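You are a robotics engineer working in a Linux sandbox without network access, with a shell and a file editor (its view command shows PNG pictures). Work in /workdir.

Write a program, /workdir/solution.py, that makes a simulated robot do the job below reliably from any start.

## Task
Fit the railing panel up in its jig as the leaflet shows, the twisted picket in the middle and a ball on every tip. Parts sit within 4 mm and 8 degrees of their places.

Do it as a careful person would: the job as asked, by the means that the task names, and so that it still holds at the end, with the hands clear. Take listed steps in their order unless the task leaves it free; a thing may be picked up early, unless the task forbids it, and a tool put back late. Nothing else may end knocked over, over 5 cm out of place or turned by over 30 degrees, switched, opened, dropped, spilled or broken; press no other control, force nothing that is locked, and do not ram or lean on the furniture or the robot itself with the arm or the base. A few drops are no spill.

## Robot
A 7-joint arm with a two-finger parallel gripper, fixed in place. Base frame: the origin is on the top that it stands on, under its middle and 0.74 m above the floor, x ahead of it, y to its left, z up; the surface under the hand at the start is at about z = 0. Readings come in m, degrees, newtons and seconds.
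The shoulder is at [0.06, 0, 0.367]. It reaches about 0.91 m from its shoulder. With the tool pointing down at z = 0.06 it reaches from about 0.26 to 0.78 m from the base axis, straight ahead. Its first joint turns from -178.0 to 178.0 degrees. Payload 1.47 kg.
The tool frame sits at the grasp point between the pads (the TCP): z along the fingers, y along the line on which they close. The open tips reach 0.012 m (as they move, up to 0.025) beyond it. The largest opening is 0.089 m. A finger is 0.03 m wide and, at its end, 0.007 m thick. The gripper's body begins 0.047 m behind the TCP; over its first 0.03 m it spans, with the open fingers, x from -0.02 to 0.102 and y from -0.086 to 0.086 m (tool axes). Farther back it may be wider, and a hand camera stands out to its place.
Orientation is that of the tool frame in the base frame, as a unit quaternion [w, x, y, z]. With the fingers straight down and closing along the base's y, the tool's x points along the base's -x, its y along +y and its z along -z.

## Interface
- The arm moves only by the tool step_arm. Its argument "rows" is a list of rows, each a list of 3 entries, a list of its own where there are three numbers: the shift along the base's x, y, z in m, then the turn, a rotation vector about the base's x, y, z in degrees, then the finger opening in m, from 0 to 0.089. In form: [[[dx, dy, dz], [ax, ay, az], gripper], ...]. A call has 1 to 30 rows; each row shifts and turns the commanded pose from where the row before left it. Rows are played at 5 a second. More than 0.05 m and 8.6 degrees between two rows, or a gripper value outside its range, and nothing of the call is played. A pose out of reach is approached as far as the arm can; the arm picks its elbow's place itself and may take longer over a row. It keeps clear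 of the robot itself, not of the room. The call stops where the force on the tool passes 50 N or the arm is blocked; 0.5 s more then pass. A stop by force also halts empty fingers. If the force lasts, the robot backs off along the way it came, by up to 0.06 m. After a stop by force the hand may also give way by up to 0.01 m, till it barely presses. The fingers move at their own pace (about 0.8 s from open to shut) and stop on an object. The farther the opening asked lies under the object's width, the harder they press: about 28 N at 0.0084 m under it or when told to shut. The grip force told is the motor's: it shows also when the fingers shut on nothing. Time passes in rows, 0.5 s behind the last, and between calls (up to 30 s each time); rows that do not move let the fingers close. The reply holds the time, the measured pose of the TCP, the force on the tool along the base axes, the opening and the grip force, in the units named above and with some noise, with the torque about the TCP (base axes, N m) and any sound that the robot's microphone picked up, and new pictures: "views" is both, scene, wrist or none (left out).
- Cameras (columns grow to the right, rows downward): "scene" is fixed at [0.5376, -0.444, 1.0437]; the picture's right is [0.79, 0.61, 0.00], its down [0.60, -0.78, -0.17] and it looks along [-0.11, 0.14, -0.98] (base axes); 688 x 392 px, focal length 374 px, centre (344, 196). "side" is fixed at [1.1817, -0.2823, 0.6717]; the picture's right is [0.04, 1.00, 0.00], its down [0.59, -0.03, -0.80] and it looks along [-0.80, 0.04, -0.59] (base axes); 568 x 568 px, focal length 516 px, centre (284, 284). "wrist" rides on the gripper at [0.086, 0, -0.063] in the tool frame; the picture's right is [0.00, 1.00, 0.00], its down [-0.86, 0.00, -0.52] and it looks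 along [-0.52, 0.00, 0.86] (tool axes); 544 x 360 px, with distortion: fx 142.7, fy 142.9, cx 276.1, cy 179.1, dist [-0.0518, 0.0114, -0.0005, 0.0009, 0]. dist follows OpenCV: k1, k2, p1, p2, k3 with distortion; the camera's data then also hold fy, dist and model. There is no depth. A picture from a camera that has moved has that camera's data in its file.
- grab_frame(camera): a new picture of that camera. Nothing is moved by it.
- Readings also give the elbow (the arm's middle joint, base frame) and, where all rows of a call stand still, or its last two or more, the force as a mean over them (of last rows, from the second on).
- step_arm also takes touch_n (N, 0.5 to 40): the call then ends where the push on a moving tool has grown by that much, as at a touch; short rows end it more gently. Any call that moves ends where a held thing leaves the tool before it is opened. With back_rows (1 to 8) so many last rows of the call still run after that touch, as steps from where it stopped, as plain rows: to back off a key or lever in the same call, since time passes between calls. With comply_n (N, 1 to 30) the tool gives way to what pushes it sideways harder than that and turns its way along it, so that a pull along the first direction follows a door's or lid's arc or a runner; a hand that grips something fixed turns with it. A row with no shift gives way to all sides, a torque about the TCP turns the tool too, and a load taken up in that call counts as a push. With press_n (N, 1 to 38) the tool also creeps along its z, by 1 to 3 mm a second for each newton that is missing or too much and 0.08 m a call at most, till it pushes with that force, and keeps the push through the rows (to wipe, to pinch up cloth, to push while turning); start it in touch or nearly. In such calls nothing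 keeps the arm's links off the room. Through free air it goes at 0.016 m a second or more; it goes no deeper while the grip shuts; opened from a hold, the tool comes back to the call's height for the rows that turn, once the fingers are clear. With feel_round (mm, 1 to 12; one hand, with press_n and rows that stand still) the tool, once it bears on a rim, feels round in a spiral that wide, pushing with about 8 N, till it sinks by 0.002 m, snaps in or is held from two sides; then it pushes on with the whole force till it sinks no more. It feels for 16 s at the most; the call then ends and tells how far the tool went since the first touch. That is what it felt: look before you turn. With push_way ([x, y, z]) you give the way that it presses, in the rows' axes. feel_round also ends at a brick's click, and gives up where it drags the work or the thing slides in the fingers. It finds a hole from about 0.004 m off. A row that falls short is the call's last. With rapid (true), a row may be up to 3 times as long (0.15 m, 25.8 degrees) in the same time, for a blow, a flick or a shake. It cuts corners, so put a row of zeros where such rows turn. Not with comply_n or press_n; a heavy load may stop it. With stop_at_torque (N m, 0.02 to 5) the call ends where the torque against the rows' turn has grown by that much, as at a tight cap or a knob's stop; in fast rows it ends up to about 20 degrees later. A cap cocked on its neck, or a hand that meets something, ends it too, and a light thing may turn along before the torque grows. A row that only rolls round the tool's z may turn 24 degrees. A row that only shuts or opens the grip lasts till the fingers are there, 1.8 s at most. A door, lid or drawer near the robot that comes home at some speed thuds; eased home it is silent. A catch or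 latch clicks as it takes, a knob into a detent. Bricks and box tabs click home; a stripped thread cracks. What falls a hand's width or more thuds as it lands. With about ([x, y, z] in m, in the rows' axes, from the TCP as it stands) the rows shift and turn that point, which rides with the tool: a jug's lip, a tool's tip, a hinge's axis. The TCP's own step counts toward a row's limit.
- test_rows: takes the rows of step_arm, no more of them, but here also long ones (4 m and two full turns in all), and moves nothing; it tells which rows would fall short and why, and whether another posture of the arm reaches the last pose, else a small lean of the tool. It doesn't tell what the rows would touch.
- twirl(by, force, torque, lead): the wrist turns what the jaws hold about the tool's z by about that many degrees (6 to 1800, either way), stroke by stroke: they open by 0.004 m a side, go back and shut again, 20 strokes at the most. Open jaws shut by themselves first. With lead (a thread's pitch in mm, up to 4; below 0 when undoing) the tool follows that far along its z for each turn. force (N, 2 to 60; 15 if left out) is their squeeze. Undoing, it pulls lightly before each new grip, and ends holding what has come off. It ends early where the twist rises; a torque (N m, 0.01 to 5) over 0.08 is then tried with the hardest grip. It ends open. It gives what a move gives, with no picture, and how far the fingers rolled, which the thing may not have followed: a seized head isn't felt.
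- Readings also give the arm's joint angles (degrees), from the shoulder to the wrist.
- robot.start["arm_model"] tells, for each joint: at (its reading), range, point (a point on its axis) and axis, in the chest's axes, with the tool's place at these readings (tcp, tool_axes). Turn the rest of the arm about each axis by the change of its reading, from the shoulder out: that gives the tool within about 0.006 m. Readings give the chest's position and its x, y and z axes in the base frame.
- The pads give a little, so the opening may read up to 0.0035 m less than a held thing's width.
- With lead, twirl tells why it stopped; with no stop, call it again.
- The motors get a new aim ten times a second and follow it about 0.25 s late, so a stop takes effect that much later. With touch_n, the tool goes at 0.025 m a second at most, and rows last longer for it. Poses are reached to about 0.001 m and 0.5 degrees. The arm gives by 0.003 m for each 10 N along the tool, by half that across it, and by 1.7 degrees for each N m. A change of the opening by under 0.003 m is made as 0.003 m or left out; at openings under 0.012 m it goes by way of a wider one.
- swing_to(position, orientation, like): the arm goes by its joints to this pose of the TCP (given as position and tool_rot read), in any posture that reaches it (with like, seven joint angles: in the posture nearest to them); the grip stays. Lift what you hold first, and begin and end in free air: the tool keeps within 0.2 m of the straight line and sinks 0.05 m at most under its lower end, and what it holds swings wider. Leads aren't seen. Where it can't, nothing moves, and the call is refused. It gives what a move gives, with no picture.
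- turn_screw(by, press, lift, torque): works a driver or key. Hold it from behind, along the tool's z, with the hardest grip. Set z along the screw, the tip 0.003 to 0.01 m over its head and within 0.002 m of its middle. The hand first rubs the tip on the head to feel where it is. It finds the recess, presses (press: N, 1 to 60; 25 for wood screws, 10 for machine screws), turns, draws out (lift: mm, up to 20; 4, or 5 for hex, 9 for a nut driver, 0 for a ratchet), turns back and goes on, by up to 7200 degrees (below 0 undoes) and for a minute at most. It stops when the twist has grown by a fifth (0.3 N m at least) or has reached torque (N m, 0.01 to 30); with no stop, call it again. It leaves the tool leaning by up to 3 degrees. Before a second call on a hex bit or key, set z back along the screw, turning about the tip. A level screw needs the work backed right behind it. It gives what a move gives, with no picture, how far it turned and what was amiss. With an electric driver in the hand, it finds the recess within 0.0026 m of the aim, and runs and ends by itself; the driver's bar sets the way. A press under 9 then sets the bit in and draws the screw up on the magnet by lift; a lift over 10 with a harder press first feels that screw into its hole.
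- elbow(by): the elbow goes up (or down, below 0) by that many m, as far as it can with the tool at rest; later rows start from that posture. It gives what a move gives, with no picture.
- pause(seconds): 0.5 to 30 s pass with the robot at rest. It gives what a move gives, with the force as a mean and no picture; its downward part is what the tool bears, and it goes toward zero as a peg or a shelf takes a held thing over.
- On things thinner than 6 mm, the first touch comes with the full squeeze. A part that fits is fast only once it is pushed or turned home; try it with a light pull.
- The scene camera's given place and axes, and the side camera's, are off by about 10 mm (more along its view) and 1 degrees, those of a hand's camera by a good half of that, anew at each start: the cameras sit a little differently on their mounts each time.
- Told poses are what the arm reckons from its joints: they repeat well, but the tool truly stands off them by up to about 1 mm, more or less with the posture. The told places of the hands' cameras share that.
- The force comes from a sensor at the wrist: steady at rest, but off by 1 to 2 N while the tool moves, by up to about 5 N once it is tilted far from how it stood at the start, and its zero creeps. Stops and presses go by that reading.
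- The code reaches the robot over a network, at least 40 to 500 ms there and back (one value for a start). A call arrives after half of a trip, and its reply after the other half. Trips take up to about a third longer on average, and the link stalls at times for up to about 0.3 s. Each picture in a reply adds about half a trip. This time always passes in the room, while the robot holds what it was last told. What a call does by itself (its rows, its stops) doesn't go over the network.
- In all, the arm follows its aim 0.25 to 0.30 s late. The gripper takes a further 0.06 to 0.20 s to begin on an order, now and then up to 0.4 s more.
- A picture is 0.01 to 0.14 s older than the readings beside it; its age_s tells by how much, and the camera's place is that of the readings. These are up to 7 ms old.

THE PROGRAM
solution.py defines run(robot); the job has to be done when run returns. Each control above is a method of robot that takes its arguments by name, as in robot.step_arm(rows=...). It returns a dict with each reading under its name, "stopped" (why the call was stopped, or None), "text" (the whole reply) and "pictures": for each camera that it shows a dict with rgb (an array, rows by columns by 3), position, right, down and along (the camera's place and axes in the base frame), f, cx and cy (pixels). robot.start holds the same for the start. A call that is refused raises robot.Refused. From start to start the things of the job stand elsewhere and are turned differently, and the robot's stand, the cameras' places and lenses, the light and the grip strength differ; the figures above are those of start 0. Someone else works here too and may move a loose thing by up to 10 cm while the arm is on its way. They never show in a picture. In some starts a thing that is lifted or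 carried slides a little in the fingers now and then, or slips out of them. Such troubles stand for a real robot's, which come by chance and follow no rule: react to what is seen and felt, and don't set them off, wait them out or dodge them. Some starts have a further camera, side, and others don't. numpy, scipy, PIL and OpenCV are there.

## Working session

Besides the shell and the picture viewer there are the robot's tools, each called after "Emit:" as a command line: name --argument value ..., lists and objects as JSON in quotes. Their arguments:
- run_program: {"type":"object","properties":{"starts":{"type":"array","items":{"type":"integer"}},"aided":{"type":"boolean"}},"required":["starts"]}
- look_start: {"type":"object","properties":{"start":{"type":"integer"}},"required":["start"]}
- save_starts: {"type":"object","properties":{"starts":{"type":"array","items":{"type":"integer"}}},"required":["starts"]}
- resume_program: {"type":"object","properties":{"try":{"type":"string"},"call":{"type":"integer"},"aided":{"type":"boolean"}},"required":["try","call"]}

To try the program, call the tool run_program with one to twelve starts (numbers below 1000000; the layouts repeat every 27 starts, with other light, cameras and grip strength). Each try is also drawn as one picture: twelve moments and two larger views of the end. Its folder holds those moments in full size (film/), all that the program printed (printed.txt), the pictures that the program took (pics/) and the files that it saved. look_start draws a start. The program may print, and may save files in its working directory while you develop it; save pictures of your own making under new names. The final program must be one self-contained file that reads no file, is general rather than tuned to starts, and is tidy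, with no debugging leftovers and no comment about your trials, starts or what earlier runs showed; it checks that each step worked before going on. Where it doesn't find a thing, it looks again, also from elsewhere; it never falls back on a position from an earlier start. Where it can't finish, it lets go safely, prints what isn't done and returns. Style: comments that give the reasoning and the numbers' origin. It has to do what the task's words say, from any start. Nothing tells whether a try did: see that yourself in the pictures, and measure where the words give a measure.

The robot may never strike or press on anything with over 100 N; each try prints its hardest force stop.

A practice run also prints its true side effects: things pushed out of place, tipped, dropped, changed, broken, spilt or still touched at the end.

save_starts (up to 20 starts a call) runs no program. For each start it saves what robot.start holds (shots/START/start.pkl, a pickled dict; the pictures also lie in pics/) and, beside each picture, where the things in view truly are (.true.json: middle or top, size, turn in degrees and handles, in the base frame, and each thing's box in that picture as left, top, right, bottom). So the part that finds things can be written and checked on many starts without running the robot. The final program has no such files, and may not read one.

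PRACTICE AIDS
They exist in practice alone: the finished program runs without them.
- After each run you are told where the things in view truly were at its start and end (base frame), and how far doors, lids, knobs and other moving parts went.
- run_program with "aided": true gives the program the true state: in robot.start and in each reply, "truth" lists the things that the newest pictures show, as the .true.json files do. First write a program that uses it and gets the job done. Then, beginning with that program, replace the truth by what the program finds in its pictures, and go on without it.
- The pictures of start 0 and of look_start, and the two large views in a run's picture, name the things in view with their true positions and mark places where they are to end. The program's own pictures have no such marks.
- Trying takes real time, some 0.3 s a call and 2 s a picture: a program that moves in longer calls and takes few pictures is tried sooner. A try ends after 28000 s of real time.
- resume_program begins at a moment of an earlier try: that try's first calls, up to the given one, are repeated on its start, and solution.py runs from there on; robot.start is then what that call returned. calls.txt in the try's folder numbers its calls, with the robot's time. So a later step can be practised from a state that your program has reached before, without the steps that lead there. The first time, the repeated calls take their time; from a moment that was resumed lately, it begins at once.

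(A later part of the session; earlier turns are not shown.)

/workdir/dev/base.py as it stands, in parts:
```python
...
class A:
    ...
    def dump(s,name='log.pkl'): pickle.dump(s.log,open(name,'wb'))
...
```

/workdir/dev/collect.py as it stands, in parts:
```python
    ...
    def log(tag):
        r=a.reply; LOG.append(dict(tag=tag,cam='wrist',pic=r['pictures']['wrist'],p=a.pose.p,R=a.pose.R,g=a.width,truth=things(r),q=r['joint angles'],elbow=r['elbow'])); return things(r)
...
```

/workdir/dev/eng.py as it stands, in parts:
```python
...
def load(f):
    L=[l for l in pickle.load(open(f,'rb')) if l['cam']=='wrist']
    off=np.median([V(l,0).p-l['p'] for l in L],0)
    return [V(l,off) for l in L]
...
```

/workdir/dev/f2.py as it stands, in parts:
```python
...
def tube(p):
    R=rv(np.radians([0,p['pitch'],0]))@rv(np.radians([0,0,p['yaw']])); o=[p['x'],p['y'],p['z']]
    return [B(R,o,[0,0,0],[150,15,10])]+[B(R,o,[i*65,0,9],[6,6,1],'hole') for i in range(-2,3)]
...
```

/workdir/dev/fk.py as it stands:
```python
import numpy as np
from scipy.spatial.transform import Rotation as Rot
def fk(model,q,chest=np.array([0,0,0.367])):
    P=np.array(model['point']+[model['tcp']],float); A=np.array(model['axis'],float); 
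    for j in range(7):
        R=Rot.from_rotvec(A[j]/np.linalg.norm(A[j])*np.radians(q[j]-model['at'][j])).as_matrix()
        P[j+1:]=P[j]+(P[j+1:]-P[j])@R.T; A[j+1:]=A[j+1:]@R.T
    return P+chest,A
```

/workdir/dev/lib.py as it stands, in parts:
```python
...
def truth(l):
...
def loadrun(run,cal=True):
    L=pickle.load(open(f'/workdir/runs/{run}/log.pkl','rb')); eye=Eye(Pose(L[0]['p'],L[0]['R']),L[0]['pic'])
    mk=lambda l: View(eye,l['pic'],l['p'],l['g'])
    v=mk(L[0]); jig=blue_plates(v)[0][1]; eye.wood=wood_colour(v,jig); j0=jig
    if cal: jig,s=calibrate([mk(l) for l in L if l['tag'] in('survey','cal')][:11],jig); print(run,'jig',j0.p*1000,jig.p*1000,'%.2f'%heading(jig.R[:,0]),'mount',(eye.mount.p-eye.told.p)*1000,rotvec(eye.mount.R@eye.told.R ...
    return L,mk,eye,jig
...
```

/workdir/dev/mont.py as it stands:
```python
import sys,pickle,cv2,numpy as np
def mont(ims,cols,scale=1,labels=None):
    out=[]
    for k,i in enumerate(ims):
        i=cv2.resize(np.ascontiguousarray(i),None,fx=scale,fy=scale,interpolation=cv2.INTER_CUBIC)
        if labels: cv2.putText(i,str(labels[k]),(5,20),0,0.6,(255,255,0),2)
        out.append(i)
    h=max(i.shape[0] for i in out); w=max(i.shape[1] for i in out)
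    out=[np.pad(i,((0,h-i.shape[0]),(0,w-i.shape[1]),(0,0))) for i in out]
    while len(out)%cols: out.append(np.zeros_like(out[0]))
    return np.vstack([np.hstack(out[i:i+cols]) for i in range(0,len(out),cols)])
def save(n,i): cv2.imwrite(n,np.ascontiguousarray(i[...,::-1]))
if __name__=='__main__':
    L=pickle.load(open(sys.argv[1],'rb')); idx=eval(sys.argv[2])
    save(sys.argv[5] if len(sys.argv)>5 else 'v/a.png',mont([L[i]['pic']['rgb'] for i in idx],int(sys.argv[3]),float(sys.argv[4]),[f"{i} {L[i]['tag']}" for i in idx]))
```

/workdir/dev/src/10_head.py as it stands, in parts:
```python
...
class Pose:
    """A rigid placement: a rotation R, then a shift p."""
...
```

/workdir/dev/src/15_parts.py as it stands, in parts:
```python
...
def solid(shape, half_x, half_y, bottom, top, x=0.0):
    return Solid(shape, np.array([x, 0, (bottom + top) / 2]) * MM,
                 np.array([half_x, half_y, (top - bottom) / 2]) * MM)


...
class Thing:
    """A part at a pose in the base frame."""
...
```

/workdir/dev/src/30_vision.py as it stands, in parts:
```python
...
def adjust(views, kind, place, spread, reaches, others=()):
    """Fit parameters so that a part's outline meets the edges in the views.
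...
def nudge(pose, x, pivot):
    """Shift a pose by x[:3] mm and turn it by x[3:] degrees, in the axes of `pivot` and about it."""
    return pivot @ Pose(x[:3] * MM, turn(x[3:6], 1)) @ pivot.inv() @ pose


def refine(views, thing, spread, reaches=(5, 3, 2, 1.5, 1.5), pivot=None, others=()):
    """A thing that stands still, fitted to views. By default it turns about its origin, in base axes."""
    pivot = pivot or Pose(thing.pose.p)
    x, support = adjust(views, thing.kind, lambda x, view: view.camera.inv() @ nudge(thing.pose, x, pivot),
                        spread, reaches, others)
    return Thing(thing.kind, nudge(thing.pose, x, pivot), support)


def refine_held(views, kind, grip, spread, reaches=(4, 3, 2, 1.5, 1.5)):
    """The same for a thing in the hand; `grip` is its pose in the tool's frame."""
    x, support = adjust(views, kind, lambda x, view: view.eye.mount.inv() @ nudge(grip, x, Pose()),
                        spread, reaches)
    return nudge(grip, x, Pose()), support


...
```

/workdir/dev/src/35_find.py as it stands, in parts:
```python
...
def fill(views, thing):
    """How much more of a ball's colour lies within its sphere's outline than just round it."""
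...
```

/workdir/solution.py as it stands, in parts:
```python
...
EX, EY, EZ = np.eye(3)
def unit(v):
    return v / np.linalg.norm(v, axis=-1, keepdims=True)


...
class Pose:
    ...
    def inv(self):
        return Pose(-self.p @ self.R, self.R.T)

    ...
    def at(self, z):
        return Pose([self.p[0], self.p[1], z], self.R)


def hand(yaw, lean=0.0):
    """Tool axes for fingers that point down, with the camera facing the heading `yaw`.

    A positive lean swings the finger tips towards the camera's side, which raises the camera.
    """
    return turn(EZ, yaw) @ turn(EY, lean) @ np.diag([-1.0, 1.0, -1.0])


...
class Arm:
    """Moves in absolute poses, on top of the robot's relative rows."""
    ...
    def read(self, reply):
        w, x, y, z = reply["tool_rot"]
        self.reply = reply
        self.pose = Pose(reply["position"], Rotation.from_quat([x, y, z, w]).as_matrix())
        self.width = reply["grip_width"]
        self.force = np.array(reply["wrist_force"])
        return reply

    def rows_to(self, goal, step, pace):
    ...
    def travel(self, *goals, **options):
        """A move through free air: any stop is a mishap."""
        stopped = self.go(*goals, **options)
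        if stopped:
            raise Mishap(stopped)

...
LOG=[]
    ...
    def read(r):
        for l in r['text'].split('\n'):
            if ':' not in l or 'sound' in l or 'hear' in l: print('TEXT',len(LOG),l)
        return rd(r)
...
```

```bash
cd /workdir/dev; cat > t7.py <<'E'
from lib import *
for r in ('018_start1','021_start20','021_start12','021_start23'):
    L,mk,eye,jig=loadrun(r); kin=jig.p-[.43,-.264,0]
    V=[mk(l) for l in L if l['tag']=='tube']; tube=refine(V,Thing(TUBE,jig.at(.018)),[2,2,.5,0,0,.5]); print(' tube',(tube.pose.p-jig.p)*1000,'%.2f'%tube.score,[t.pose.p*1000 for t in truth([l for l in L if l['tag']=='tube'][0]) if t.kind is TUBE])
    rows=[i for i,l in enumerate(L) if l['tag']=='row']
    for k in range(0,len(rows),4):
        V=[mk(L[i]) for i in rows[k:k+4]]; T=truth(L[rows[k+1]]); o=''
        B=[Thing(K,Pose(tube.pose([PITCH*(i-2),0,.08]),jig.R)) for i,K in enumerate((POST,PLAIN,TWISTED,PLAIN,POST))]
        for b in B:
            f=refine(V,b,[.3,.3,.5,1.5,1.5,0],pivot=b.pose.at(.018),others=[x for x in B if x is not b]+[tube]); t=min(T,key=lambda t:np.linalg.norm(t.pose.p-b.pose.p))
            o+=' %s%.2f t%s'%((f.pose([0,0,.09])-b.pose.p)[:2]*1000,f.score,((t.pose.p+kin-b.pose.p)[:2]*2100).round().astype(int))
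        print(o)
        print('   shoes',['%.2f'%refine(V,Thing(SHOE,B[i].pose.at(.028)),[1,1,1,0,0,0],others=[x for x in B if x is not B[i]]).score for i in(1,2,3)],'flat',(lambda f:((f.pose.p-jig.p)*1000,round(f.score,2)))(refine(V,Thing(FLAT,jig.at(.172)),[3,3,2,1,1,1])))
    V=[mk(l) for l in L if l['tag']=='end']; print('   balls',['%.2f/%.2f'%(refine(V,t,[1,1,1,0,0,0]).score,fill(V,t)) for t in [Thing(K,B[i].pose.at(.176)) for i,K in enumerate((LARGE,SMALL,SMALL,SMALL,LARGE))]])
E
python3 t7.py | cut -c1-230; cd ..; python3 dev/mont.py runs/018_start1/log.pkl "[88,89,91,102,150,151]" 3 1 v/a.png
```

```text
018_start1 jig [ 438.  -259.5    0. ] [ 428.2 -264.4    0.3] -0.08 mount [-14.5   4.4   5.8] [3.  2.5 0.3] sup 0.90
 tube [-0.2 -0.3 18.6] 0.77 [array([ 430., -264.,   18.])]
 [-0.5  0.4]0.86 t[0 0] [0.4 0.4]0.87 t[0 0] [0.9 0.3]0.78 t[0 1] [0.5 0.5]0.89 t[0 1] [0.6 0.9]0.92 t[0 1]
   shoes ['0.17', '0.23', '0.21'] flat (array([ -0.7,   0.5, 170.6]), np.float32(0.15))
 [-0.6  0.9]0.90 t[0 0] [0.3 0.6]0.88 t[0 0] [0.8 0.7]0.78 t[0 1] [0.6 0.4]0.87 t[0 1] [0.6 1.3]0.92 t[0 1]
   shoes ['0.42', '0.26', '0.72'] flat (array([ -0.2,   0.4, 170.6]), np.float32(0.16))
 [-1.7  0.8]0.58 t[0 0] [-0.   1.8]0.36 t[0 0] [0.5 2.9]0.34 t[0 1] [1.3 1. ]0.39 t[0 1] [1.  1.3]0.56 t[0 1]
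   shoes ['0.43', '0.17', '0.72'] flat (array([  0.7,   0.2, 172.8]), np.float32(0.57))
   balls ['0.69/0.64', '0.91/0.72', '0.90/0.76', '0.95/0.71', '0.93/0.79']
021_start20 jig [ 430.5 -258.     0. ] [ 429.7 -264.4    0. ] -0.05 mount [ 1.1  1.2 -4.4] [-4.5 -0.1 -6.9] sup 0.91
 tube [-0.1 -0.4 18.9] 0.71 [array([ 430., -264.,   18.])]
 [-0.9  2.1]0.90 t[0 3] [0.  1.4]0.89 t[0 1] [0.5 0.9]0.81 t[0 1] [0.3 0.7]0.88 t[0 1] [0.8 0.4]0.93 t[0 0]
   shoes ['0.25', '0.33', '0.32'] flat (array([  0.5,  -0.9, 171.4]), np.float32(0.17))
 [-0.8  2.1]0.89 t[0 3] [0.1 1. ]0.86 t[0 1] [0.6 0.9]0.76 t[0 1] [0.4 0.8]0.87 t[0 1] [0.9 0.3]0.92 t[0 0]
   shoes ['0.54', '0.35', '0.27'] flat (array([  0.7,  -0.1, 170.2]), np.float32(0.19))
 [-1.3  2.3]0.62 t[0 3] [0.4 1.3]0.50 t[0 1] [1.6 1.2]0.42 t[0 1] [1.  2.2]0.44 t[0 1] [1.2 1.1]0.59 t[0 0]
   shoes ['0.53', '0.33', '0.35'] flat (array([  0.7,   0.1, 173. ]), np.float32(0.57))
   balls ['0.70/0.63', '0.98/0.66', '0.96/0.67', '1.00/0.65', '0.17/-0.03']
021_start12 jig [ 423.  -268.5    0. ] [ 429.  -263.4    0. ] 0.02 mount [10.1 -5.6 -4.5] [-1.7 -1.   1.1] sup 0.90
 tube [ 0.1  0.5 19. ] 0.76 [array([ 429., -264.,   18.])]
 [-0.1  0.2]0.91 t[ 0 -1] [ 1.2 -0.6]0.89 t[ 0 -1] [ 1.  -0.3]0.84 t[ 0 -1] [ 1.1 -0.6]0.90 t[ 0 -1] [ 1.3 -0. ]0.91 t[ 0 -1]
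   shoes ['0.25', '0.30', '0.35'] flat (array([  1.2,  -0.6, 172.1]), np.float32(0.17))
 [-0.3  0.4]0.91 t[ 0 -1] [ 0.9 -0.7]0.86 t[ 0 -1] [ 0.8 -0.3]0.82 t[ 0 -1] [ 0.9 -0.8]0.90 t[ 0 -1] [ 0.9 -0.2]0.92 t[ 0 -1]
   shoes ['0.37', '0.29', '0.35'] flat (array([  0.6,   0.6, 169.6]), np.float32(0.18))
 [-0.4  0.2]0.66 t[ 0 -1] [0.9 0.1]0.50 t[ 0 -1] [ 2.3 -0.4]0.41 t[ 0 -1] [1.7 0.8]0.40 t[ 0 -1] [3.3 1.5]0.55 t[ 0 -1]
   shoes ['0.42', '0.20', '0.33'] flat (array([  0.6,  -0.1, 172.7]), np.float32(0.58))
   balls ['0.58/0.56', '0.88/0.71', '0.88/0.73', '0.93/0.74', '0.09/-0.04']
021_start23 jig [ 433.5 -267.     0. ] [ 428.8 -264.    -0.4] -0.07 mount [-1.7 -1.5 -0.8] [ 4.1 -2.6 -3.2] sup 0.94
 tube [ 0.6 -0.2 19.1] 0.59 [array([ 430., -264.,   18.])]
 [-1.2  1.6]0.83 t[-1  0] [0.1 0.4]0.82 t[-1  0] [0.1 0.2]0.73 t[-1  0] [-0.5  0.3]0.85 t[-3  1] [-0.2  1. ]0.89 t[-1  1]
   shoes ['0.18', '0.22', '0.34'] flat (array([  0.3,   0.8, 169.4]), np.float32(0.15))
 [-1.3  1.5]0.83 t[-1  0] [-0.1  0.2]0.79 t[-1  0] [-0.1  0.3]0.75 t[-1  0] [-0.7  0.2]0.87 t[-3  1] [-0.5  1. ]0.90 t[-1  1]
   shoes ['0.41', '0.24', '0.31'] flat (array([  0.1,   0.2, 170.6]), np.float32(0.16))
 [-2.3  1.3]0.61 t[-1  0] [-1.3  2.1]0.45 t[-1  0] [0.5 0.8]0.41 t[-1  0] [0.1 2.5]0.40 t[-3  1] [0.7 2.3]0.54 t[-1  1]
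   shoes ['0.43', '0.23', '0.33'] flat (array([  0.3,   0.4, 172.6]), np.float32(0.54))
   balls ['0.54/0.58', '0.05/0.00', '0.87/0.78', '0.97/0.74', '0.16/-0.02']
```

View /workdir/v/a.png

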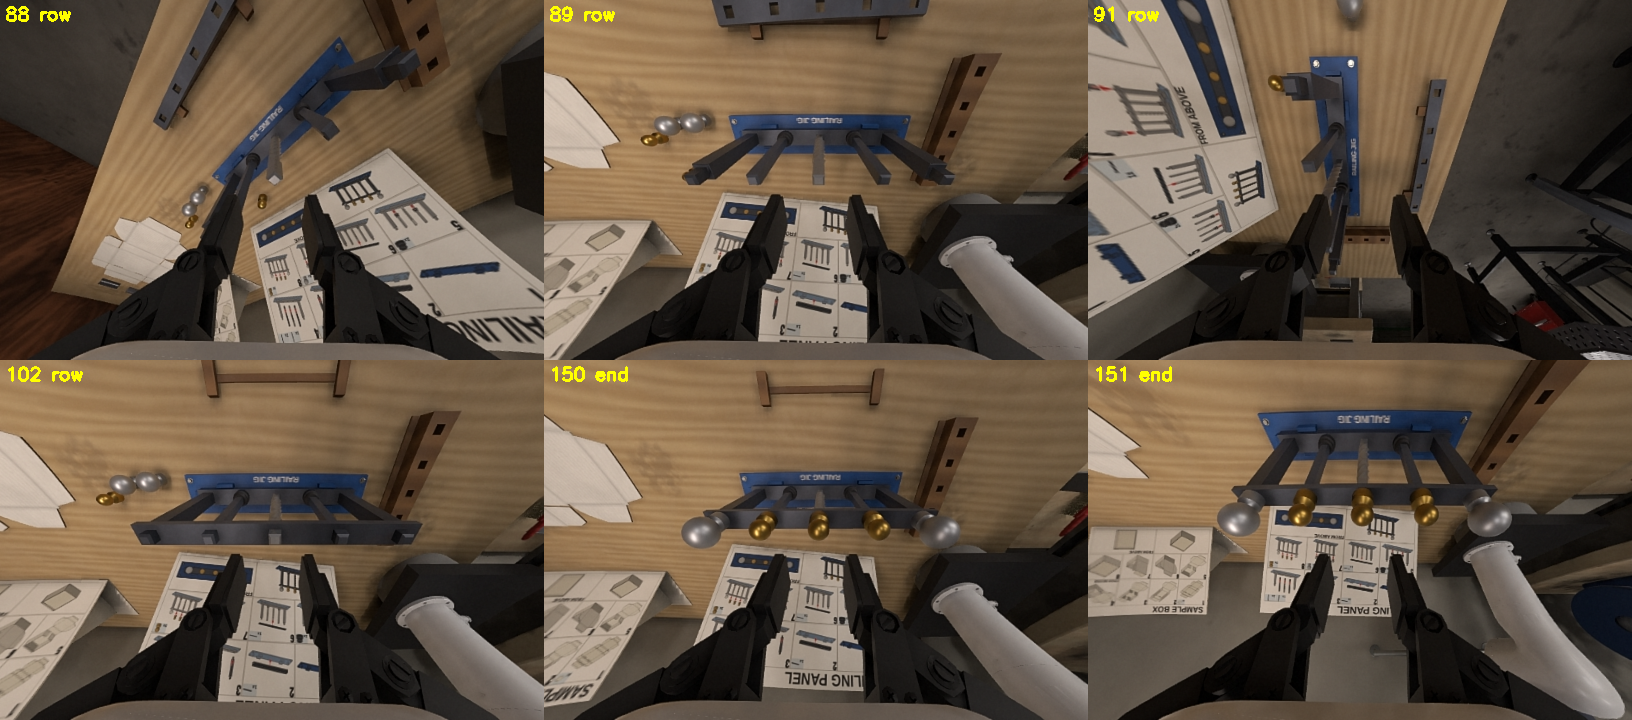

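```bash
cd /workdir; cat > dev/exp1.py <<'E'
import pickle
def run(robot):
    a=Arm(robot); LOG=[]
    def look(tag,*g):
        a.travel(*g,rest=2,views='wrist'); r=a.reply
        LOG.append(dict(tag=tag,pic=r['pictures']['wrist'],p=a.pose.p,R=a.pose.R,g=a.width,truth=[],q=r['joint angles'],elbow=r['elbow']))
    def P(u,v,z,yaw,lean=0): return Pose([.43+u,-.264+v,z],hand(yaw,lean))
    a.travel(a.pose.at(max(0.42,a.pose.p[2])))
    a.read(robot.swing_to(position=[0.45,-0.3,0.40],orientation=[0,1,0,0],like=[-34,0,0,100,0,70,-34])); a.aim=a.pose
    look('survey',P(-.03,0,.28,180,20))
    for v in [(-.04,0,.12,180,30),(0,-.03,.12,270,30),(0,-.055,.09,270,0),(.06,0,.08,180,0),(0,.055,.09,90,0),(0,.03,.12,90,30),(.04,0,.12,0,30),(-.06,0,.08,0,0)]: look('cal',P(*v))
    pickle.dump(LOG,open('log.pkl','wb'))
    a.travel(a.aim.at(.28),P(0,0,.28,180))
    if abs(robot.start['position'][0]-.1044)<.05:
      for g in (P(0,-.1,.02,180,55),P(0,-.1,.02,0,55),P(.45,0,.02,150,0),P(0,-.1,.02,90,55),P(0,-.1,.02,270,55)):
        aim=a.aim; rows=a.rows_to(g,1,25); a.aim=aim
        r=robot.test_rows(rows=rows); print({k:v for k,v in r.items() if k!='pictures'})
E
cat dev/src/[12]*.py dev/exp1.py > solution.py
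```

```text
(no output)
```

Emit:
run_program --starts '[1,12,23]'

```text
start 1: the program ran to its end; ended at 40 s after 17 calls; force stops 0; side effects: none; picture: runs/022_start1/film.png
truly, at the start (base frame, m): punched tube rail middle [0.413, -0.355, 0.01], turned -6.0 degrees; punched flat rail middle [0.429, -0.447, 0.016], turned 2.0 degrees; end post middle [0.17, -0.374, 0.098], turned 0.0 degrees; end post middle [0.17, -0.324, 0.098], turned 0.0 degrees; plain picket middle [0.17, -0.274, 0.094], turned 0.0 degrees; twisted picket middle [0.17, -0.224, 0.094], turned 0.0 degrees; plain picket middle [0.17, -0.174, 0.094], turned 0.0 degrees; cast picket shoe middle [0.607, -0.374, 0.012], turned -21.0 degrees; cast picket shoe middle [0.724, -0.396, 0.012], turned -39.0 degrees; large ball finial middle [0.666, -0.296, 0.026], turned 1.0 degrees; small ball finial middle [0.572, -0.169, 0.02], turned 23.0 degrees; small ball finial middle [0.779, -0.263, 0.02], turned 13.0 degrees; small ball finial middle [0.736, -0.178, 0.02], turned 20.0 degrees; large ball finial middle [0.718, -0.292, 0.026], turned 1.0 degrees
truly, at the end (base frame, m): punched tube rail middle [0.413, -0.355, 0.01], turned -6.0 degrees; punched flat rail middle [0.429, -0.447, 0.016], turned 2.0 degrees; end post middle [0.17, -0.374, 0.098], turned 0.0 degrees; end post middle [0.17, -0.324, 0.098], turned 0.0 degrees; plain picket middle [0.17, -0.274, 0.094], turned 0.0 degrees; twisted picket middle [0.17, -0.224, 0.094], turned 0.0 degrees; plain picket middle [0.17, -0.174, 0.094], turned 0.0 degrees; cast picket shoe middle [0.607, -0.374, 0.012], turned -21.0 degrees; cast picket shoe middle [0.724, -0.396, 0.012], turned -39.0 degrees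; large ball finial middle [0.666, -0.296, 0.026], turned 1.0 degrees; small ball finial middle [0.572, -0.169, 0.02], turned 23.0 degrees; small ball finial middle [0.779, -0.263, 0.02], turned 13.0 degrees; small ball finial middle [0.736, -0.178, 0.02], turned 20.0 degrees; large ball finial middle [0.718, -0.292, 0.026], turned 1.0 degrees; leaflet middle [0.49, 0.003, 0.133], turned -6.0 degrees
{'stopped': None, 'text': 'every row is in reach', 'every row is in reach': ''}
{'stopped': None, 'text': 'every row is in reach', 'every row is in reach': ''}
{'stopped': None, 'text': 'would fall short: row 2 (row 2: the arm is stretched; short by 0.167 m and 10.0 degrees; no clear posture reaches the last pose from here)', 'would fall short': 'row 2 (row 2: the arm is stretched; short by 0.167 m and 10.0 degrees; no clear posture reaches the last pose from here)'}
{'stopped': None, 'text': 'every row is in reach', 'every row is in reach': ''}
{'stopped': None, 'text': 'every row is in reach', 'every row is in reach': ''}

start 12: the program ran to its end; ended at 40 s after 12 calls; force stops 0; side effects: none; picture: runs/022_start12/film.png
truly, at the start (base frame, m): punched tube rail middle [0.393, -0.342, 0.01], turned 0.0 degrees; punched flat rail middle [0.432, -0.428, 0.016], turned 4.0 degrees; end post middle [0.17, -0.374, 0.098], turned 0.0 degrees; end post middle [0.17, -0.324, 0.098], turned 0.0 degrees; plain picket middle [0.17, -0.274, 0.094], turned 0.0 degrees; twisted picket middle [0.17, -0.224, 0.094], turned 0.0 degrees; plain picket middle [0.17, -0.174, 0.094], turned 0.0 degrees; cast picket shoe middle [0.67, -0.39, 0.012], turned 9.0 degrees; cast picket shoe middle [0.662, -0.33, 0.012], turned 3.0 degrees; large ball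 finial middle [0.602, -0.35, 0.026], turned 3.0 degrees; small ball finial middle [0.647, -0.189, 0.02], turned 26.0 degrees; small ball finial middle [0.655, -0.255, 0.02], turned 7.0 degrees; small ball finial middle [0.707, -0.177, 0.02], turned -24.0 degrees; large ball finial middle [0.752, -0.291, 0.026], turned 19.0 degrees
truly, at the end (base frame, m): punched tube rail middle [0.393, -0.342, 0.01], turned 0.0 degrees; punched flat rail middle [0.432, -0.428, 0.016], turned 4.0 degrees; end post middle [0.17, -0.374, 0.098], turned 0.0 degrees; end post middle [0.17, -0.324, 0.098], turned 0.0 degrees; plain picket middle [0.17, -0.274, 0.094], turned 0.0 degrees; twisted picket middle [0.17, -0.224, 0.094], turned 0.0 degrees; plain picket middle [0.17, -0.174, 0.094], turned 0.0 degrees; cast picket shoe middle [0.67, -0.39, 0.012], turned 9.0 degrees; cast picket shoe middle [0.662, -0.33, 0.012], turned 3.0 degrees; large ball finial middle [0.602, -0.35, 0.026], turned 3.0 degrees; small ball finial middle [0.647, -0.189, 0.02], turned 26.0 degrees; small ball finial middle [0.655, -0.255, 0.02], turned 7.0 degrees; small ball finial middle [0.707, -0.177, 0.02], turned -24.0 degrees; large ball finial middle [0.752, -0.291, 0.026], turned 19.0 degrees; leaflet middle [0.437, 0.056, 0.133], turned 4.0 degrees

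start 23: the program crashed; ended at 27 s after 10 calls; force stops 0; side effects: none; picture: runs/022_start23/film.png
truly, at the start (base frame, m): punched tube rail middle [0.466, -0.34, 0.01], turned 2.0 degrees; punched flat rail middle [0.518, -0.423, 0.016], turned 2.0 degrees; end post middle [0.17, -0.374, 0.098], turned 0.0 degrees; end post middle [0.17, -0.324, 0.098], turned 0.0 degrees; plain picket middle [0.17, -0.274, 0.094], turned 0.0 degrees; twisted picket middle [0.17, -0.224, 0.094], turned 0.0 degrees; plain picket middle [0.17, -0.174, 0.094], turned 0.0 degrees; cast picket shoe middle [0.655, -0.365, 0.012], turned -1.0 degrees; cast picket shoe middle [0.771, -0.364, 0.012], turned 12.0 degrees; large ball finial middle [0.671, -0.311, 0.026], turned -15.0 degrees; small ball finial middle [0.636, -0.201, 0.02], turned -28.0 degrees; small ball finial middle [0.723, -0.224, 0.02], turned 25.0 degrees; small ball finial middle [0.829, -0.211, 0.012], turned 61.0 degrees; large ball finial middle [0.78, -0.294, 0.026], turned -22.0 degrees
truly, at the end (base frame, m): punched tube rail middle [0.466, -0.34, 0.01], turned 2.0 degrees; punched flat rail middle [0.518, -0.423, 0.016], turned 2.0 degrees; end post middle [0.17, -0.374, 0.098], turned 0.0 degrees; end post middle [0.17, -0.324, 0.098], turned 0.0 degrees; plain picket middle [0.17, -0.274, 0.094], turned 0.0 degrees; twisted picket middle [0.17, -0.224, 0.094], turned 0.0 degrees; plain picket middle [0.17, -0.174, 0.094], turned 0.0 degrees; cast picket shoe middle [0.655, -0.365, 0.012], turned -1.0 degrees; cast picket shoe middle [0.771, -0.364, 0.012], turned 12.0 degrees; large ball finial middle [0.671, -0.311, 0.026], turned -15.0 degrees; small ball finial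 middle [0.636, -0.201, 0.02], turned -28.0 degrees; small ball finial middle [0.723, -0.224, 0.02], turned 25.0 degrees; small ball finial middle [0.829, -0.211, 0.012], turned 61.0 degrees; large ball finial middle [0.78, -0.294, 0.026], turned -22.0 degrees
Traceback (most recent call last):
  File "solution.py", line 222, in run
    for v in [(-.04,0,.12,180,30),(0,-.03,.12,270,30),(0,-.055,.09,270,0),(.06,0,.08,180,0),(0,.055,.09,90,0),(0,.03,.12,90,30),(.04,0,.12,0,30),(-.06,0,.08,0,0)]: look('cal',P(*v))
                                                                                                                                                                    ~~~~^^^^^^^^^^^^^
  File "solution.py", line 216, in look
    a.travel(*g,rest=2,views='wrist'); r=a.reply
    ~~~~~~~~^^^^^^^^^^^^^^^^^^^^^^^^^
  File "solution.py", line 192, in travel
    raise Mishap(stopped)
<run_path>.Mishap: stopped in row 8: the arm was blocked; the commanded pose is now the measured one
```

```bash
cd /workdir; cut -c1-200 runs/022_start23/calls.txt; ls runs/022_start23 runs/022_start23/film; python3 - <<'E'
import pickle
for r in ('022_start1','022_start12'):
  for l in pickle.load(open(f'runs/{r}/log.pkl','rb')): print(l['q'],l['elbow'])
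E
```

```text
1 1.1 s step_arm
2 4.4 s swing_to
3 6.4 s step_arm
4 8.8 s step_arm
5 12.5 s step_arm
6 14.7 s step_arm
7 18.4 s step_arm
8 22.2 s step_arm
9 24.4 s step_arm
10 26.7 s step_arm
runs/022_start23:
calls.txt
film
film.png
pics
printed.txt
solution.py

runs/022_start23/film:
00_0s.png
01_0s.png
02_6s.png
03_6s.png
04_13s.png
05_13s.png
06_18s.png
07_18s.png
08_24s.png
09_24s.png
10_27s.png
11_27s.png
[-33.4, -12.9, -8.6, 143.8, 19.6, 35.5, -56.7] [0.043, 0.0019, 0.6641]
[-27.0, 12.9, -12.7, 144.3, 93.5, 21.2, -127.9] [0.158, -0.063, 0.6411]
[-34.9, 35.5, -14.1, 104.7, 30.2, 67.5, -156.2] [0.226, -0.1319, 0.5759]
[-19.4, 29.6, -20.5, 123.6, 20.2, 29.9, -144.8] [0.231, -0.079, 0.5971]
[3.6, 37.8, -34.7, 118.3, 37.4, 35.0, -57.0] [0.275, -0.0159, 0.572]
[28.9, 35.3, -54.0, 134.4, 53.6, 35.3, 23.0] [0.2511, 0.057, 0.5881]
[52.2, 48.3, -63.4, 142.3, 49.4, 15.8, 41.1] [0.2411, 0.1571, 0.5441]
[22.5, 72.4, -71.1, 91.4, 45.4, 86.9, 121.9] [0.3419, 0.0629, 0.439]
[34.2, 57.3, -70.7, 135.1, 77.1, 54.9, 89.1] [0.3002, 0.1031, 0.5111]
[-42.7, -12.8, 0.6, 143.7, 22.4, 36.3, -58.9] [0.0501, 0.01, 0.664]
[-36.4, 12.6, -3.0, 144.3, 93.5, 18.8, -128.6] [0.1509, -0.0701, 0.6419]
[-43.4, 34.6, -4.4, 105.3, 24.8, 65.5, -153.0] [0.2089, -0.1471, 0.5781]
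[-28.3, 28.1, -11.9, 124.2, 11.7, 28.5, -139.0] [0.2159, -0.0959, 0.6009]
[-3.1, 35.3, -27.9, 118.8, 29.7, 32.8, -51.9] [0.2658, -0.036, 0.579]
[21.5, 30.3, -46.8, 135.3, 45.7, 31.2, 27.5] [0.2401, 0.0298, 0.6019]
[50.3, 44.8, -62.5, 143.3, 39.8, 13.6, 48.2] [0.239, 0.142, 0.5578]
[21.7, 69.3, -68.3, 92.3, 42.5, 84.4, 123.7] [0.3389, 0.0581, 0.453]
[32.0, 52.3, -68.0, 135.3, 73.6, 50.1, 90.4] [0.2929, 0.0881, 0.531]
```

View /workdir/runs/022_start23/film.png

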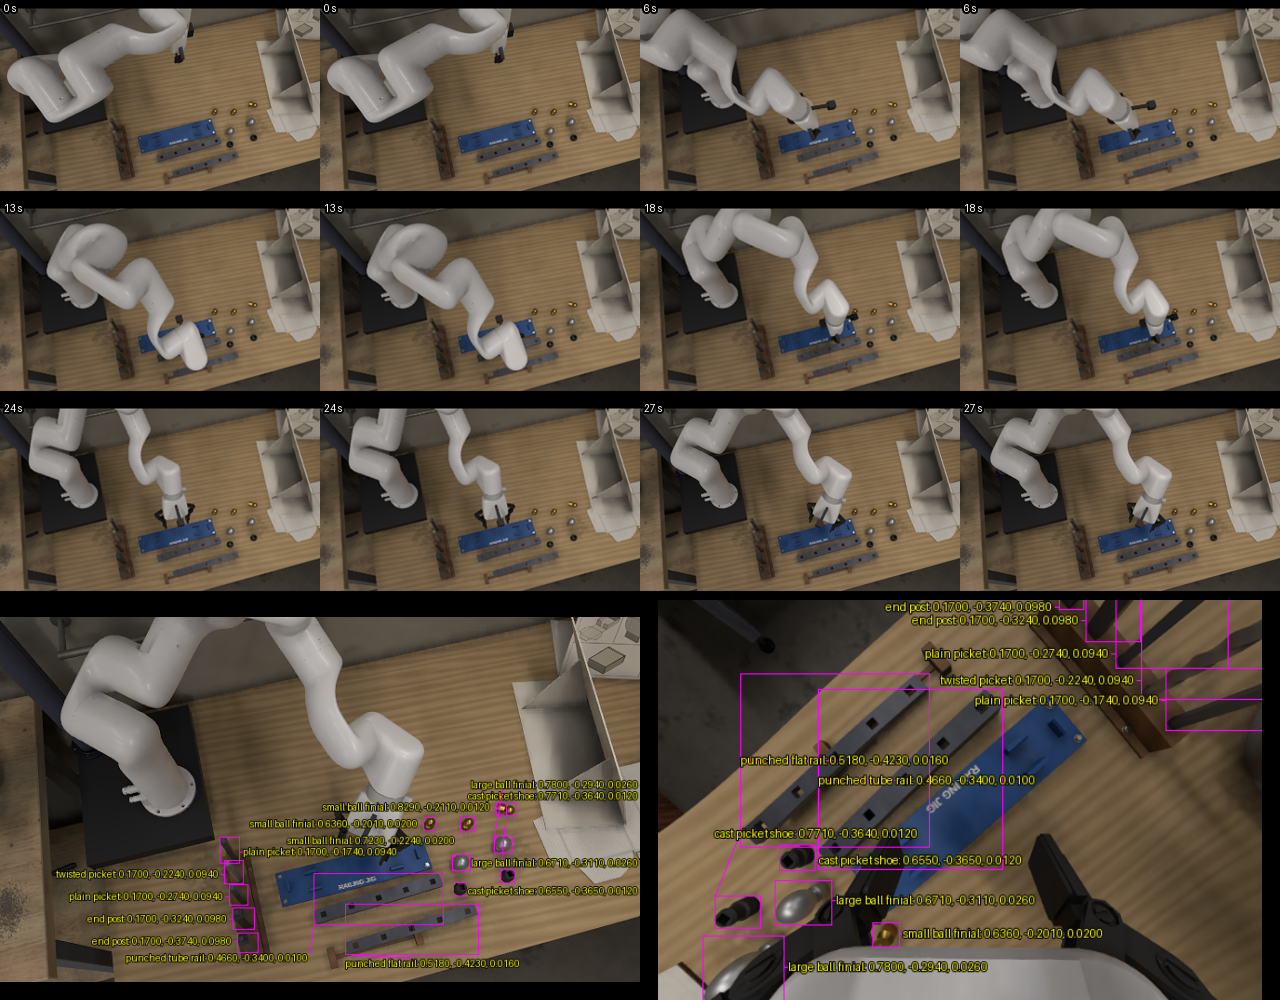

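```bash
cd /workdir/dev; cat > t8.py <<'E'
from lib import *
from fk import fk
M=pickle.load(open('/workdir/shots/0/start.pkl','rb'))['arm_model']
def swiv(q):
    P,A=fk(M,q); a=unit(P[4]-P[0]); e=P[3]-P[0]; e-=a*(e@a); return np.degrees(np.arcsin(unit(e)@unit(np.cross(EZ,a))))
for r in ('018_start1','021_start23','022_start1'):
    L=pickle.load(open(f'/workdir/runs/{r}/log.pkl','rb'))
    print(r,' '.join('%s%.0f'%(l['tag'][0],swiv(l['q'])) for l in L))
E
python3 t8.py; cat > exp1.py <<'E'
import pickle
def run(robot):
    a=Arm(robot); LOG=[]
    def look(tag,*g):
        a.travel(*g,rest=2,views='wrist'); r=a.reply
        LOG.append(dict(tag=tag,pic=r['pictures']['wrist'],p=a.pose.p,R=a.pose.R,g=a.width,truth=[],q=r['joint angles'],elbow=r['elbow']))
        t=r['time']; r=robot.elbow(by=0.2); print(LOG[-1]['q'],r['joint angles'],r['stopped'],round(r['time']-t,1),np.round((np.array(r['position'])-a.pose.p)*1000,1),[l for l in r['text'].split('\n') if 'elbow' in l and not l.startswith('elbow:')])
    def P(u,v,z,yaw,lean=0): return Pose([.43+u,-.264+v,z],hand(yaw,lean))
    a.travel(a.pose.at(max(0.42,a.pose.p[2])))
    a.read(robot.swing_to(position=[0.45,-0.3,0.40],orientation=[0,1,0,0],like=[-34,0,0,100,0,70,-34])); a.aim=a.pose
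    look('survey',P(-.03,0,.28,180,20))
    for v in [(-.04,0,.12,180,30),(0,-.03,.12,270,30),(0,-.055,.09,270,0),(.06,0,.08,180,0),(0,.055,.09,90,0),(0,.03,.12,90,30),(.04,0,.12,0,30),(-.06,0,.08,0,0)]: look('cal',P(*v))
    pickle.dump(LOG,open('log.pkl','wb'))
E
cd ..; cat dev/src/[12]*.py dev/exp1.py > solution.py
```

```text
018_start1 s-0 s-0 s-1 s26 s-24 c19 c5 c12 c3 c0 c-17 r8 r3 r3 r10 h-13 h-15 h-15 o-15 g-15 c-14 o-14 i-13 a-13 t-12 t-6 h1 o-0 g-0 c-12 c-12 o-12 i-12 a-10 h0 o0 g0 c1 c4 o2 i1 a5 h11 o6 g6 c-5 c-8 o-9 i-10 a-6 h8 o5 g5 c-6 c-8 o-10 i-11 a-7 h4 o2 g2 c-8 c-6 o-8 i-9 a-6 r-1 r-1 r-1 r-7 h-12 h-13 h-13 o-12 g-12 c4 o3 i3 a0 h0 h0 h0 o0 g0 c-2 o-1 i1 a-3 r1 r1 r0 r2 h5 h5 h5 o5 g5 c0 o1 i1 a0 r1 r0 r0 r2 h3 h3 h3 o3 g3 c14 o15 i12 a11 h5 h5 h5 o5 g5 c-9 o-6 i-6 a-10 h1 h1 h1 o0 g0 c-3 o-1 i-4 a-9 h10 h12 h12 o11 g11 c1 o7 i7 a0 h12 h13 h13 o12 g12 c13 o16 i15 a11 e-1 e16
021_start23 s-1 s1 s4 s28 s-25 c21 c6 c14 c4 c1 c-17 r7 r7 r22 h-24 h-24 h-24 o-25 g-25 c-20 o-21 i-20 a-19 t-18 t-9 h3 o-1 g-1 c-20 c-18 o-19 i-19 a-17 h5 o2 g2 c3 c8 o4 i2 a9 h19 o11 g11 c-10 c-13 o-16 i-17 a-11 h16 o10 g10 c-12 c-15 o-18 i-19 a-14 h11 o6 g6 c-15 c-12 o-14 i-16 a-10 r-3 r-3 r-4 r-20 h-31 h-30 h-30 o-31 g-31 c6 o2 i-3 a5 r-2 r-1 r-2 r-8 h-15 h-16 h-16 o-16 g-15 c-2 o-3 i-5 a-0 r-1 r-1 r-1 r-6 h-15 h-14 h-14 o-14 g-14 c2 o1 i0 a0 h-11 h-10 h-10 o-10 g-10 c0 o1 i1 a0 h-6 h-6 h-6 o-5 g-5 c2 o2 i0 a0 e-0 e2
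022_start1 s-2 c3 c8 c10 c21 c28 c43 c64 c53
```

Emit:
run_program --starts '[23]'

```text
start 23: the program ran to its end; ended at 42 s after 20 calls; force stops 0; side effects: none; picture: runs/023_start23/film.png
truly, at the start (base frame, m): punched tube rail middle [0.466, -0.34, 0.01], turned 2.0 degrees; punched flat rail middle [0.518, -0.423, 0.016], turned 2.0 degrees; end post middle [0.17, -0.374, 0.098], turned 0.0 degrees; end post middle [0.17, -0.324, 0.098], turned 0.0 degrees; plain picket middle [0.17, -0.274, 0.094], turned 0.0 degrees; twisted picket middle [0.17, -0.224, 0.094], turned 0.0 degrees; plain picket middle [0.17, -0.174, 0.094], turned 0.0 degrees; cast picket shoe middle [0.655, -0.365, 0.012], turned -1.0 degrees; cast picket shoe middle [0.771, -0.364, 0.012], turned 12.0 degrees; large ball finial middle [0.671, -0.311, 0.026], turned -15.0 degrees; small ball finial middle [0.636, -0.201, 0.02], turned -28.0 degrees; small ball finial middle [0.723, -0.224, 0.02], turned 25.0 degrees; small ball finial middle [0.829, -0.211, 0.012], turned 61.0 degrees; large ball finial middle [0.78, -0.294, 0.026], turned -22.0 degrees
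truly, at the end (base frame, m): punched tube rail middle [0.4, -0.363, 0.01], turned 2.0 degrees; punched flat rail middle [0.518, -0.423, 0.016], turned 2.0 degrees; end post middle [0.17, -0.374, 0.098], turned 0.0 degrees; end post middle [0.17, -0.324, 0.098], turned 0.0 degrees; plain picket middle [0.17, -0.274, 0.094], turned 0.0 degrees; twisted picket middle [0.17, -0.224, 0.094], turned 0.0 degrees; plain picket middle [0.17, -0.174, 0.094], turned 0.0 degrees; cast picket shoe middle [0.655, -0.365, 0.012], turned -1.0 degrees; cast picket shoe middle [0.771, -0.364, 0.012], turned 12.0 degrees; large ball finial middle [0.671, -0.311, 0.026], turned -15.0 degrees; small ball finial middle [0.636, -0.201, 0.02], turned -28.0 degrees; small ball finial middle [0.723, -0.224, 0.02], turned 25.0 degrees; small ball finial middle [0.829, -0.211, 0.012], turned 61.0 degrees; large ball finial middle [0.78, -0.294, 0.026], turned -22.0 degrees
[-22.5, -13.7, -19.6, 144.3, 16.1, 34.7, -54.5] [-22.5, -13.7, -19.6, 144.2, 16.0, 34.7, -54.5] None 1.2 [ 0.  -0.1  0. ] []
[-14.3, 13.8, -25.6, 144.5, 94.9, 24.0, -128.1] [-14.3, 13.8, -25.6, 144.5, 94.9, 24.0, -128.0] None 1.3 [0.  0.1 0.1] []
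[-26.9, 37.6, -23.8, 103.8, 35.5, 71.0, -160.0] [-34.5, 35.8, -14.8, 104.3, 30.4, 68.4, -156.6] None 1.4 [ 0.2 -0.2  0.1] []
[-18.9, 29.7, -21.1, 123.5, 20.9, 30.3, -145.6] [-34.5, 27.8, -6.0, 124.1, 6.0, 28.6, -135.0] None 1.5 [0.3 0.3 0. ] []
[-10.1, 33.2, -20.8, 119.8, 22.9, 30.4, -47.6] [-21.9, 31.4, -9.3, 120.5, 10.3, 28.6, -38.8] None 1.4 [0.2 0.1 0.1] []
[2.0, 22.8, -28.3, 137.4, 26.2, 24.5, 41.3] [-18.2, 20.0, -10.0, 138.3, 9.0, 22.1, 53.8] None 1.5 [-0.6 -0.6 -0.4] []
[29.3, 25.3, -54.0, 143.6, -39.0, 12.6, 107.6] [-4.2, 16.6, -21.9, 140.3, -64.0, 23.5, 125.0] None 1.8 [-0.1  0.   0. ] []
[-13.3, 41.8, -16.4, 94.5, -2.9, 72.0, 153.2] [-13.3, 41.8, -16.4, 94.5, -2.9, 72.0, 153.2] None 1.2 [-0.1  0.   0. ] []
[-26.4, 19.8, -12.1, 141.6, 11.0, 19.6, 131.7] [-26.4, 19.8, -12.1, 141.5, 11.0, 19.7, 131.8] None 1.3 [0.2 0.  0. ] []
```

```bash
cd /workdir/dev; cat > t3.py <<'E'
from lib import *
import lib
P=[('022_start1','018_start1'),('022_start12','021_start12'),('023_start23','021_start23')]
Ls={r:loadrun(r,False) for p in P for r in p}
def ev(name,T=8,sz=1,grow=0,idx=range(1,9),toponly=False,tilt=0):
    lib.JIG=Kind("jig","blue",0.08,[solid("box",180+grow,40+grow,(T-.1 if toponly else 0),T)])
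    print(name)
    for r,r2 in P:
        L,mk,eye,jig=Ls[r]; eye.mount=eye.told
        views=[mk(L[i]) for i in idx]
        def poses(x): return nudge(eye.mount, x[:6], Pose(eye.mount.p)), nudge(jig, x[6:], Pose(jig.p))
        def place(x, view):
            mount, plate = poses(x); return (view.tool @ mount).inv() @ plate
        x,s=adjust(views,lib.JIG,place,[8,8,8,1,1,1,20,20,sz,tilt,tilt,3],(20,14,10,6,4,3,2,1.5,1.5))
        m,j=poses(x); e=[];y=[];h=[]
        L,mk,eye,_=Ls[r2]; eye.mount=m
        for l in L:
            if l['tag'] not in('over','carry','hover'): continue
            T_=truth(l); t=min(T_,key=lambda t:np.linalg.norm((t.pose.p-l['p'])))
            if t.kind not in(SHOE,SMALL) or t.t['tilt']>5: continue
            v=mk(l)
            if l['tag']=='hover': h.append((refine([v],t,[3,3,0,0,0,0]).pose.p-t.pose.p)[:2]*1000); continue
            g=v.tool.inv()@t.pose; g2,_=refine_held([v],t.kind,g,[3,3,.1,0,0,0]); e.append(((v.tool@g2).p-t.pose.p)*1000); y.append(g2.p[1]*1000)
        print('  jig',j.p*1000-[430,-264,0],x[9:11]*10,'s%.2f'%s,'mount',x[:3],x[3:6]*10,'held err',np.mean(e,0)[:2],'y %.1f'%np.mean(y),'hover',np.mean(h,0))
ev('8'); ev('9',idx=range(9)); ev('tilt',tilt=.3); ev('lean0',idx=[3,4,5,8]); ev('lean0+0',idx=[0,3,4,5,8],tilt=.1);ev('shrink',grow=-.2,sz=2)
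E
python3 t3.py
```

```text
8
  jig [-0.5 -0.4  0.9] [0. 0.] s0.95 mount [-14.    4.8   5.1] [3.8 2.3 1.4] held err [0.1 0.5] y 0.1 hover [-1.6 -0.6]
  jig [-0.6  0.3  0.1] [0. 0.] s0.93 mount [ 9.7 -5.1 -5. ] [-0.6  0.9  0.9] held err [0.2 2.1] y 1.0 hover [-1.3  0.6]
  jig [-0.8 -0.1 -0.4] [0. 0.] s0.93 mount [-1.4 -1.9 -1. ] [ 3.9 -2.1 -3.3] held err [0.2 0.6] y 0.2 hover [-0.7  0.3]
9
  jig [-0.5 -0.4  0.9] [0. 0.] s0.96 mount [-14.    4.6   5.1] [3.6 2.2 1.1] held err [0.1 0.5] y 0.1 hover [-1.5 -0.5]
  jig [-0.6  0.3 -0. ] [0. 0.] s0.92 mount [ 9.8 -5.3 -4.9] [-0.8  0.7  0.6] held err [0.2 2. ] y 0.9 hover [-1.3  0.6]
  jig [-0.8 -0.1 -0.4] [0. 0.] s0.93 mount [-1.3 -2.  -0.9] [ 3.6 -2.4 -3.6] held err [0.2 0.5] y 0.1 hover [-0.7  0.3]
tilt
  jig [-0.3 -0.4  0.9] [1.6 1.2] s0.95 mount [-14.    4.7   5.1] [3.8 2.2 1.3] held err [0.  0.5] y 0.1 hover [-1.5 -0.6]
  jig [-0.4  0.3  0. ] [-0.5  0.9] s0.93 mount [ 9.7 -5.1 -4.9] [-0.5  0.8  0.8] held err [0.1 2. ] y 1.0 hover [-1.3  0.6]
  jig [-0.4 -0.1 -0.3] [0.4 2.1] s0.94 mount [-1.3 -1.9 -1. ] [ 3.9 -2.4 -3.4] held err [0.2 0.5] y 0.1 hover [-0.7  0.2]
lean0
  jig [-0.4 -0.4  0.1] [0. 0.] s0.93 mount [-14.1   4.5   5.6] [3.5 2.7 0.4] held err [-0.2  0.2] y 0.0 hover [-1.3 -0.6]
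  jig [-0.7  0.4 -0. ] [0. 0.] s0.92 mount [10.1 -5.2 -4.9] [-0.6 -0.5  0.7] held err [0.2 2. ] y 0.9 hover [-1.4  0.6]
  jig [-0.6 -0.1 -0.2] [0. 0.] s0.89 mount [-1.2 -1.5 -1.3] [ 4.4 -2.6 -2.3] held err [0.2 1. ] y 0.5 hover [-0.9  0.2]
lean0+0
  jig [-0.4 -0.4  0.8] [0.4 0.5] s0.95 mount [-14.    3.8   5. ] [ 2.6  2.3 -1.6] held err [0.4 0.3] y -0.3 hover [-1.6 -0.4]
  jig [-0.6  0.4 -0.3] [-0.1  0.7] s0.91 mount [10.1 -6.4 -4.6] [-2.  -0.5 -2.3] held err [0.3 1.4] y 0.4 hover [-1.1  0.9]
  jig [-0.4 -0.1 -0.2] [0.  1.8] s0.92 mount [-1.1 -2.8 -1. ] [ 2.7 -3.2 -5.8] held err [0.5 0.2] y -0.3 hover [-0.7  0.4]
shrink
  jig [-0.5 -0.4  1. ] [0. 0.] s0.95 mount [-14.1   4.7   5.3] [3.7 2.2 1.4] held err [0.  0.5] y 0.1 hover [-1.5 -0.5]
  jig [-0.6  0.3  0.1] [0. 0.] s0.94 mount [ 9.5 -5.1 -4.8] [-0.6  1.   0.9] held err [0.2 2.1] y 1.0 hover [-1.4  0.6]
  jig [-0.8 -0.1 -0.2] [0. 0.] s0.93 mount [-1.6 -1.9 -0.9] [ 3.9 -2.  -3.4] held err [0.2 0.6] y 0.2 hover [-0.8  0.3]
```

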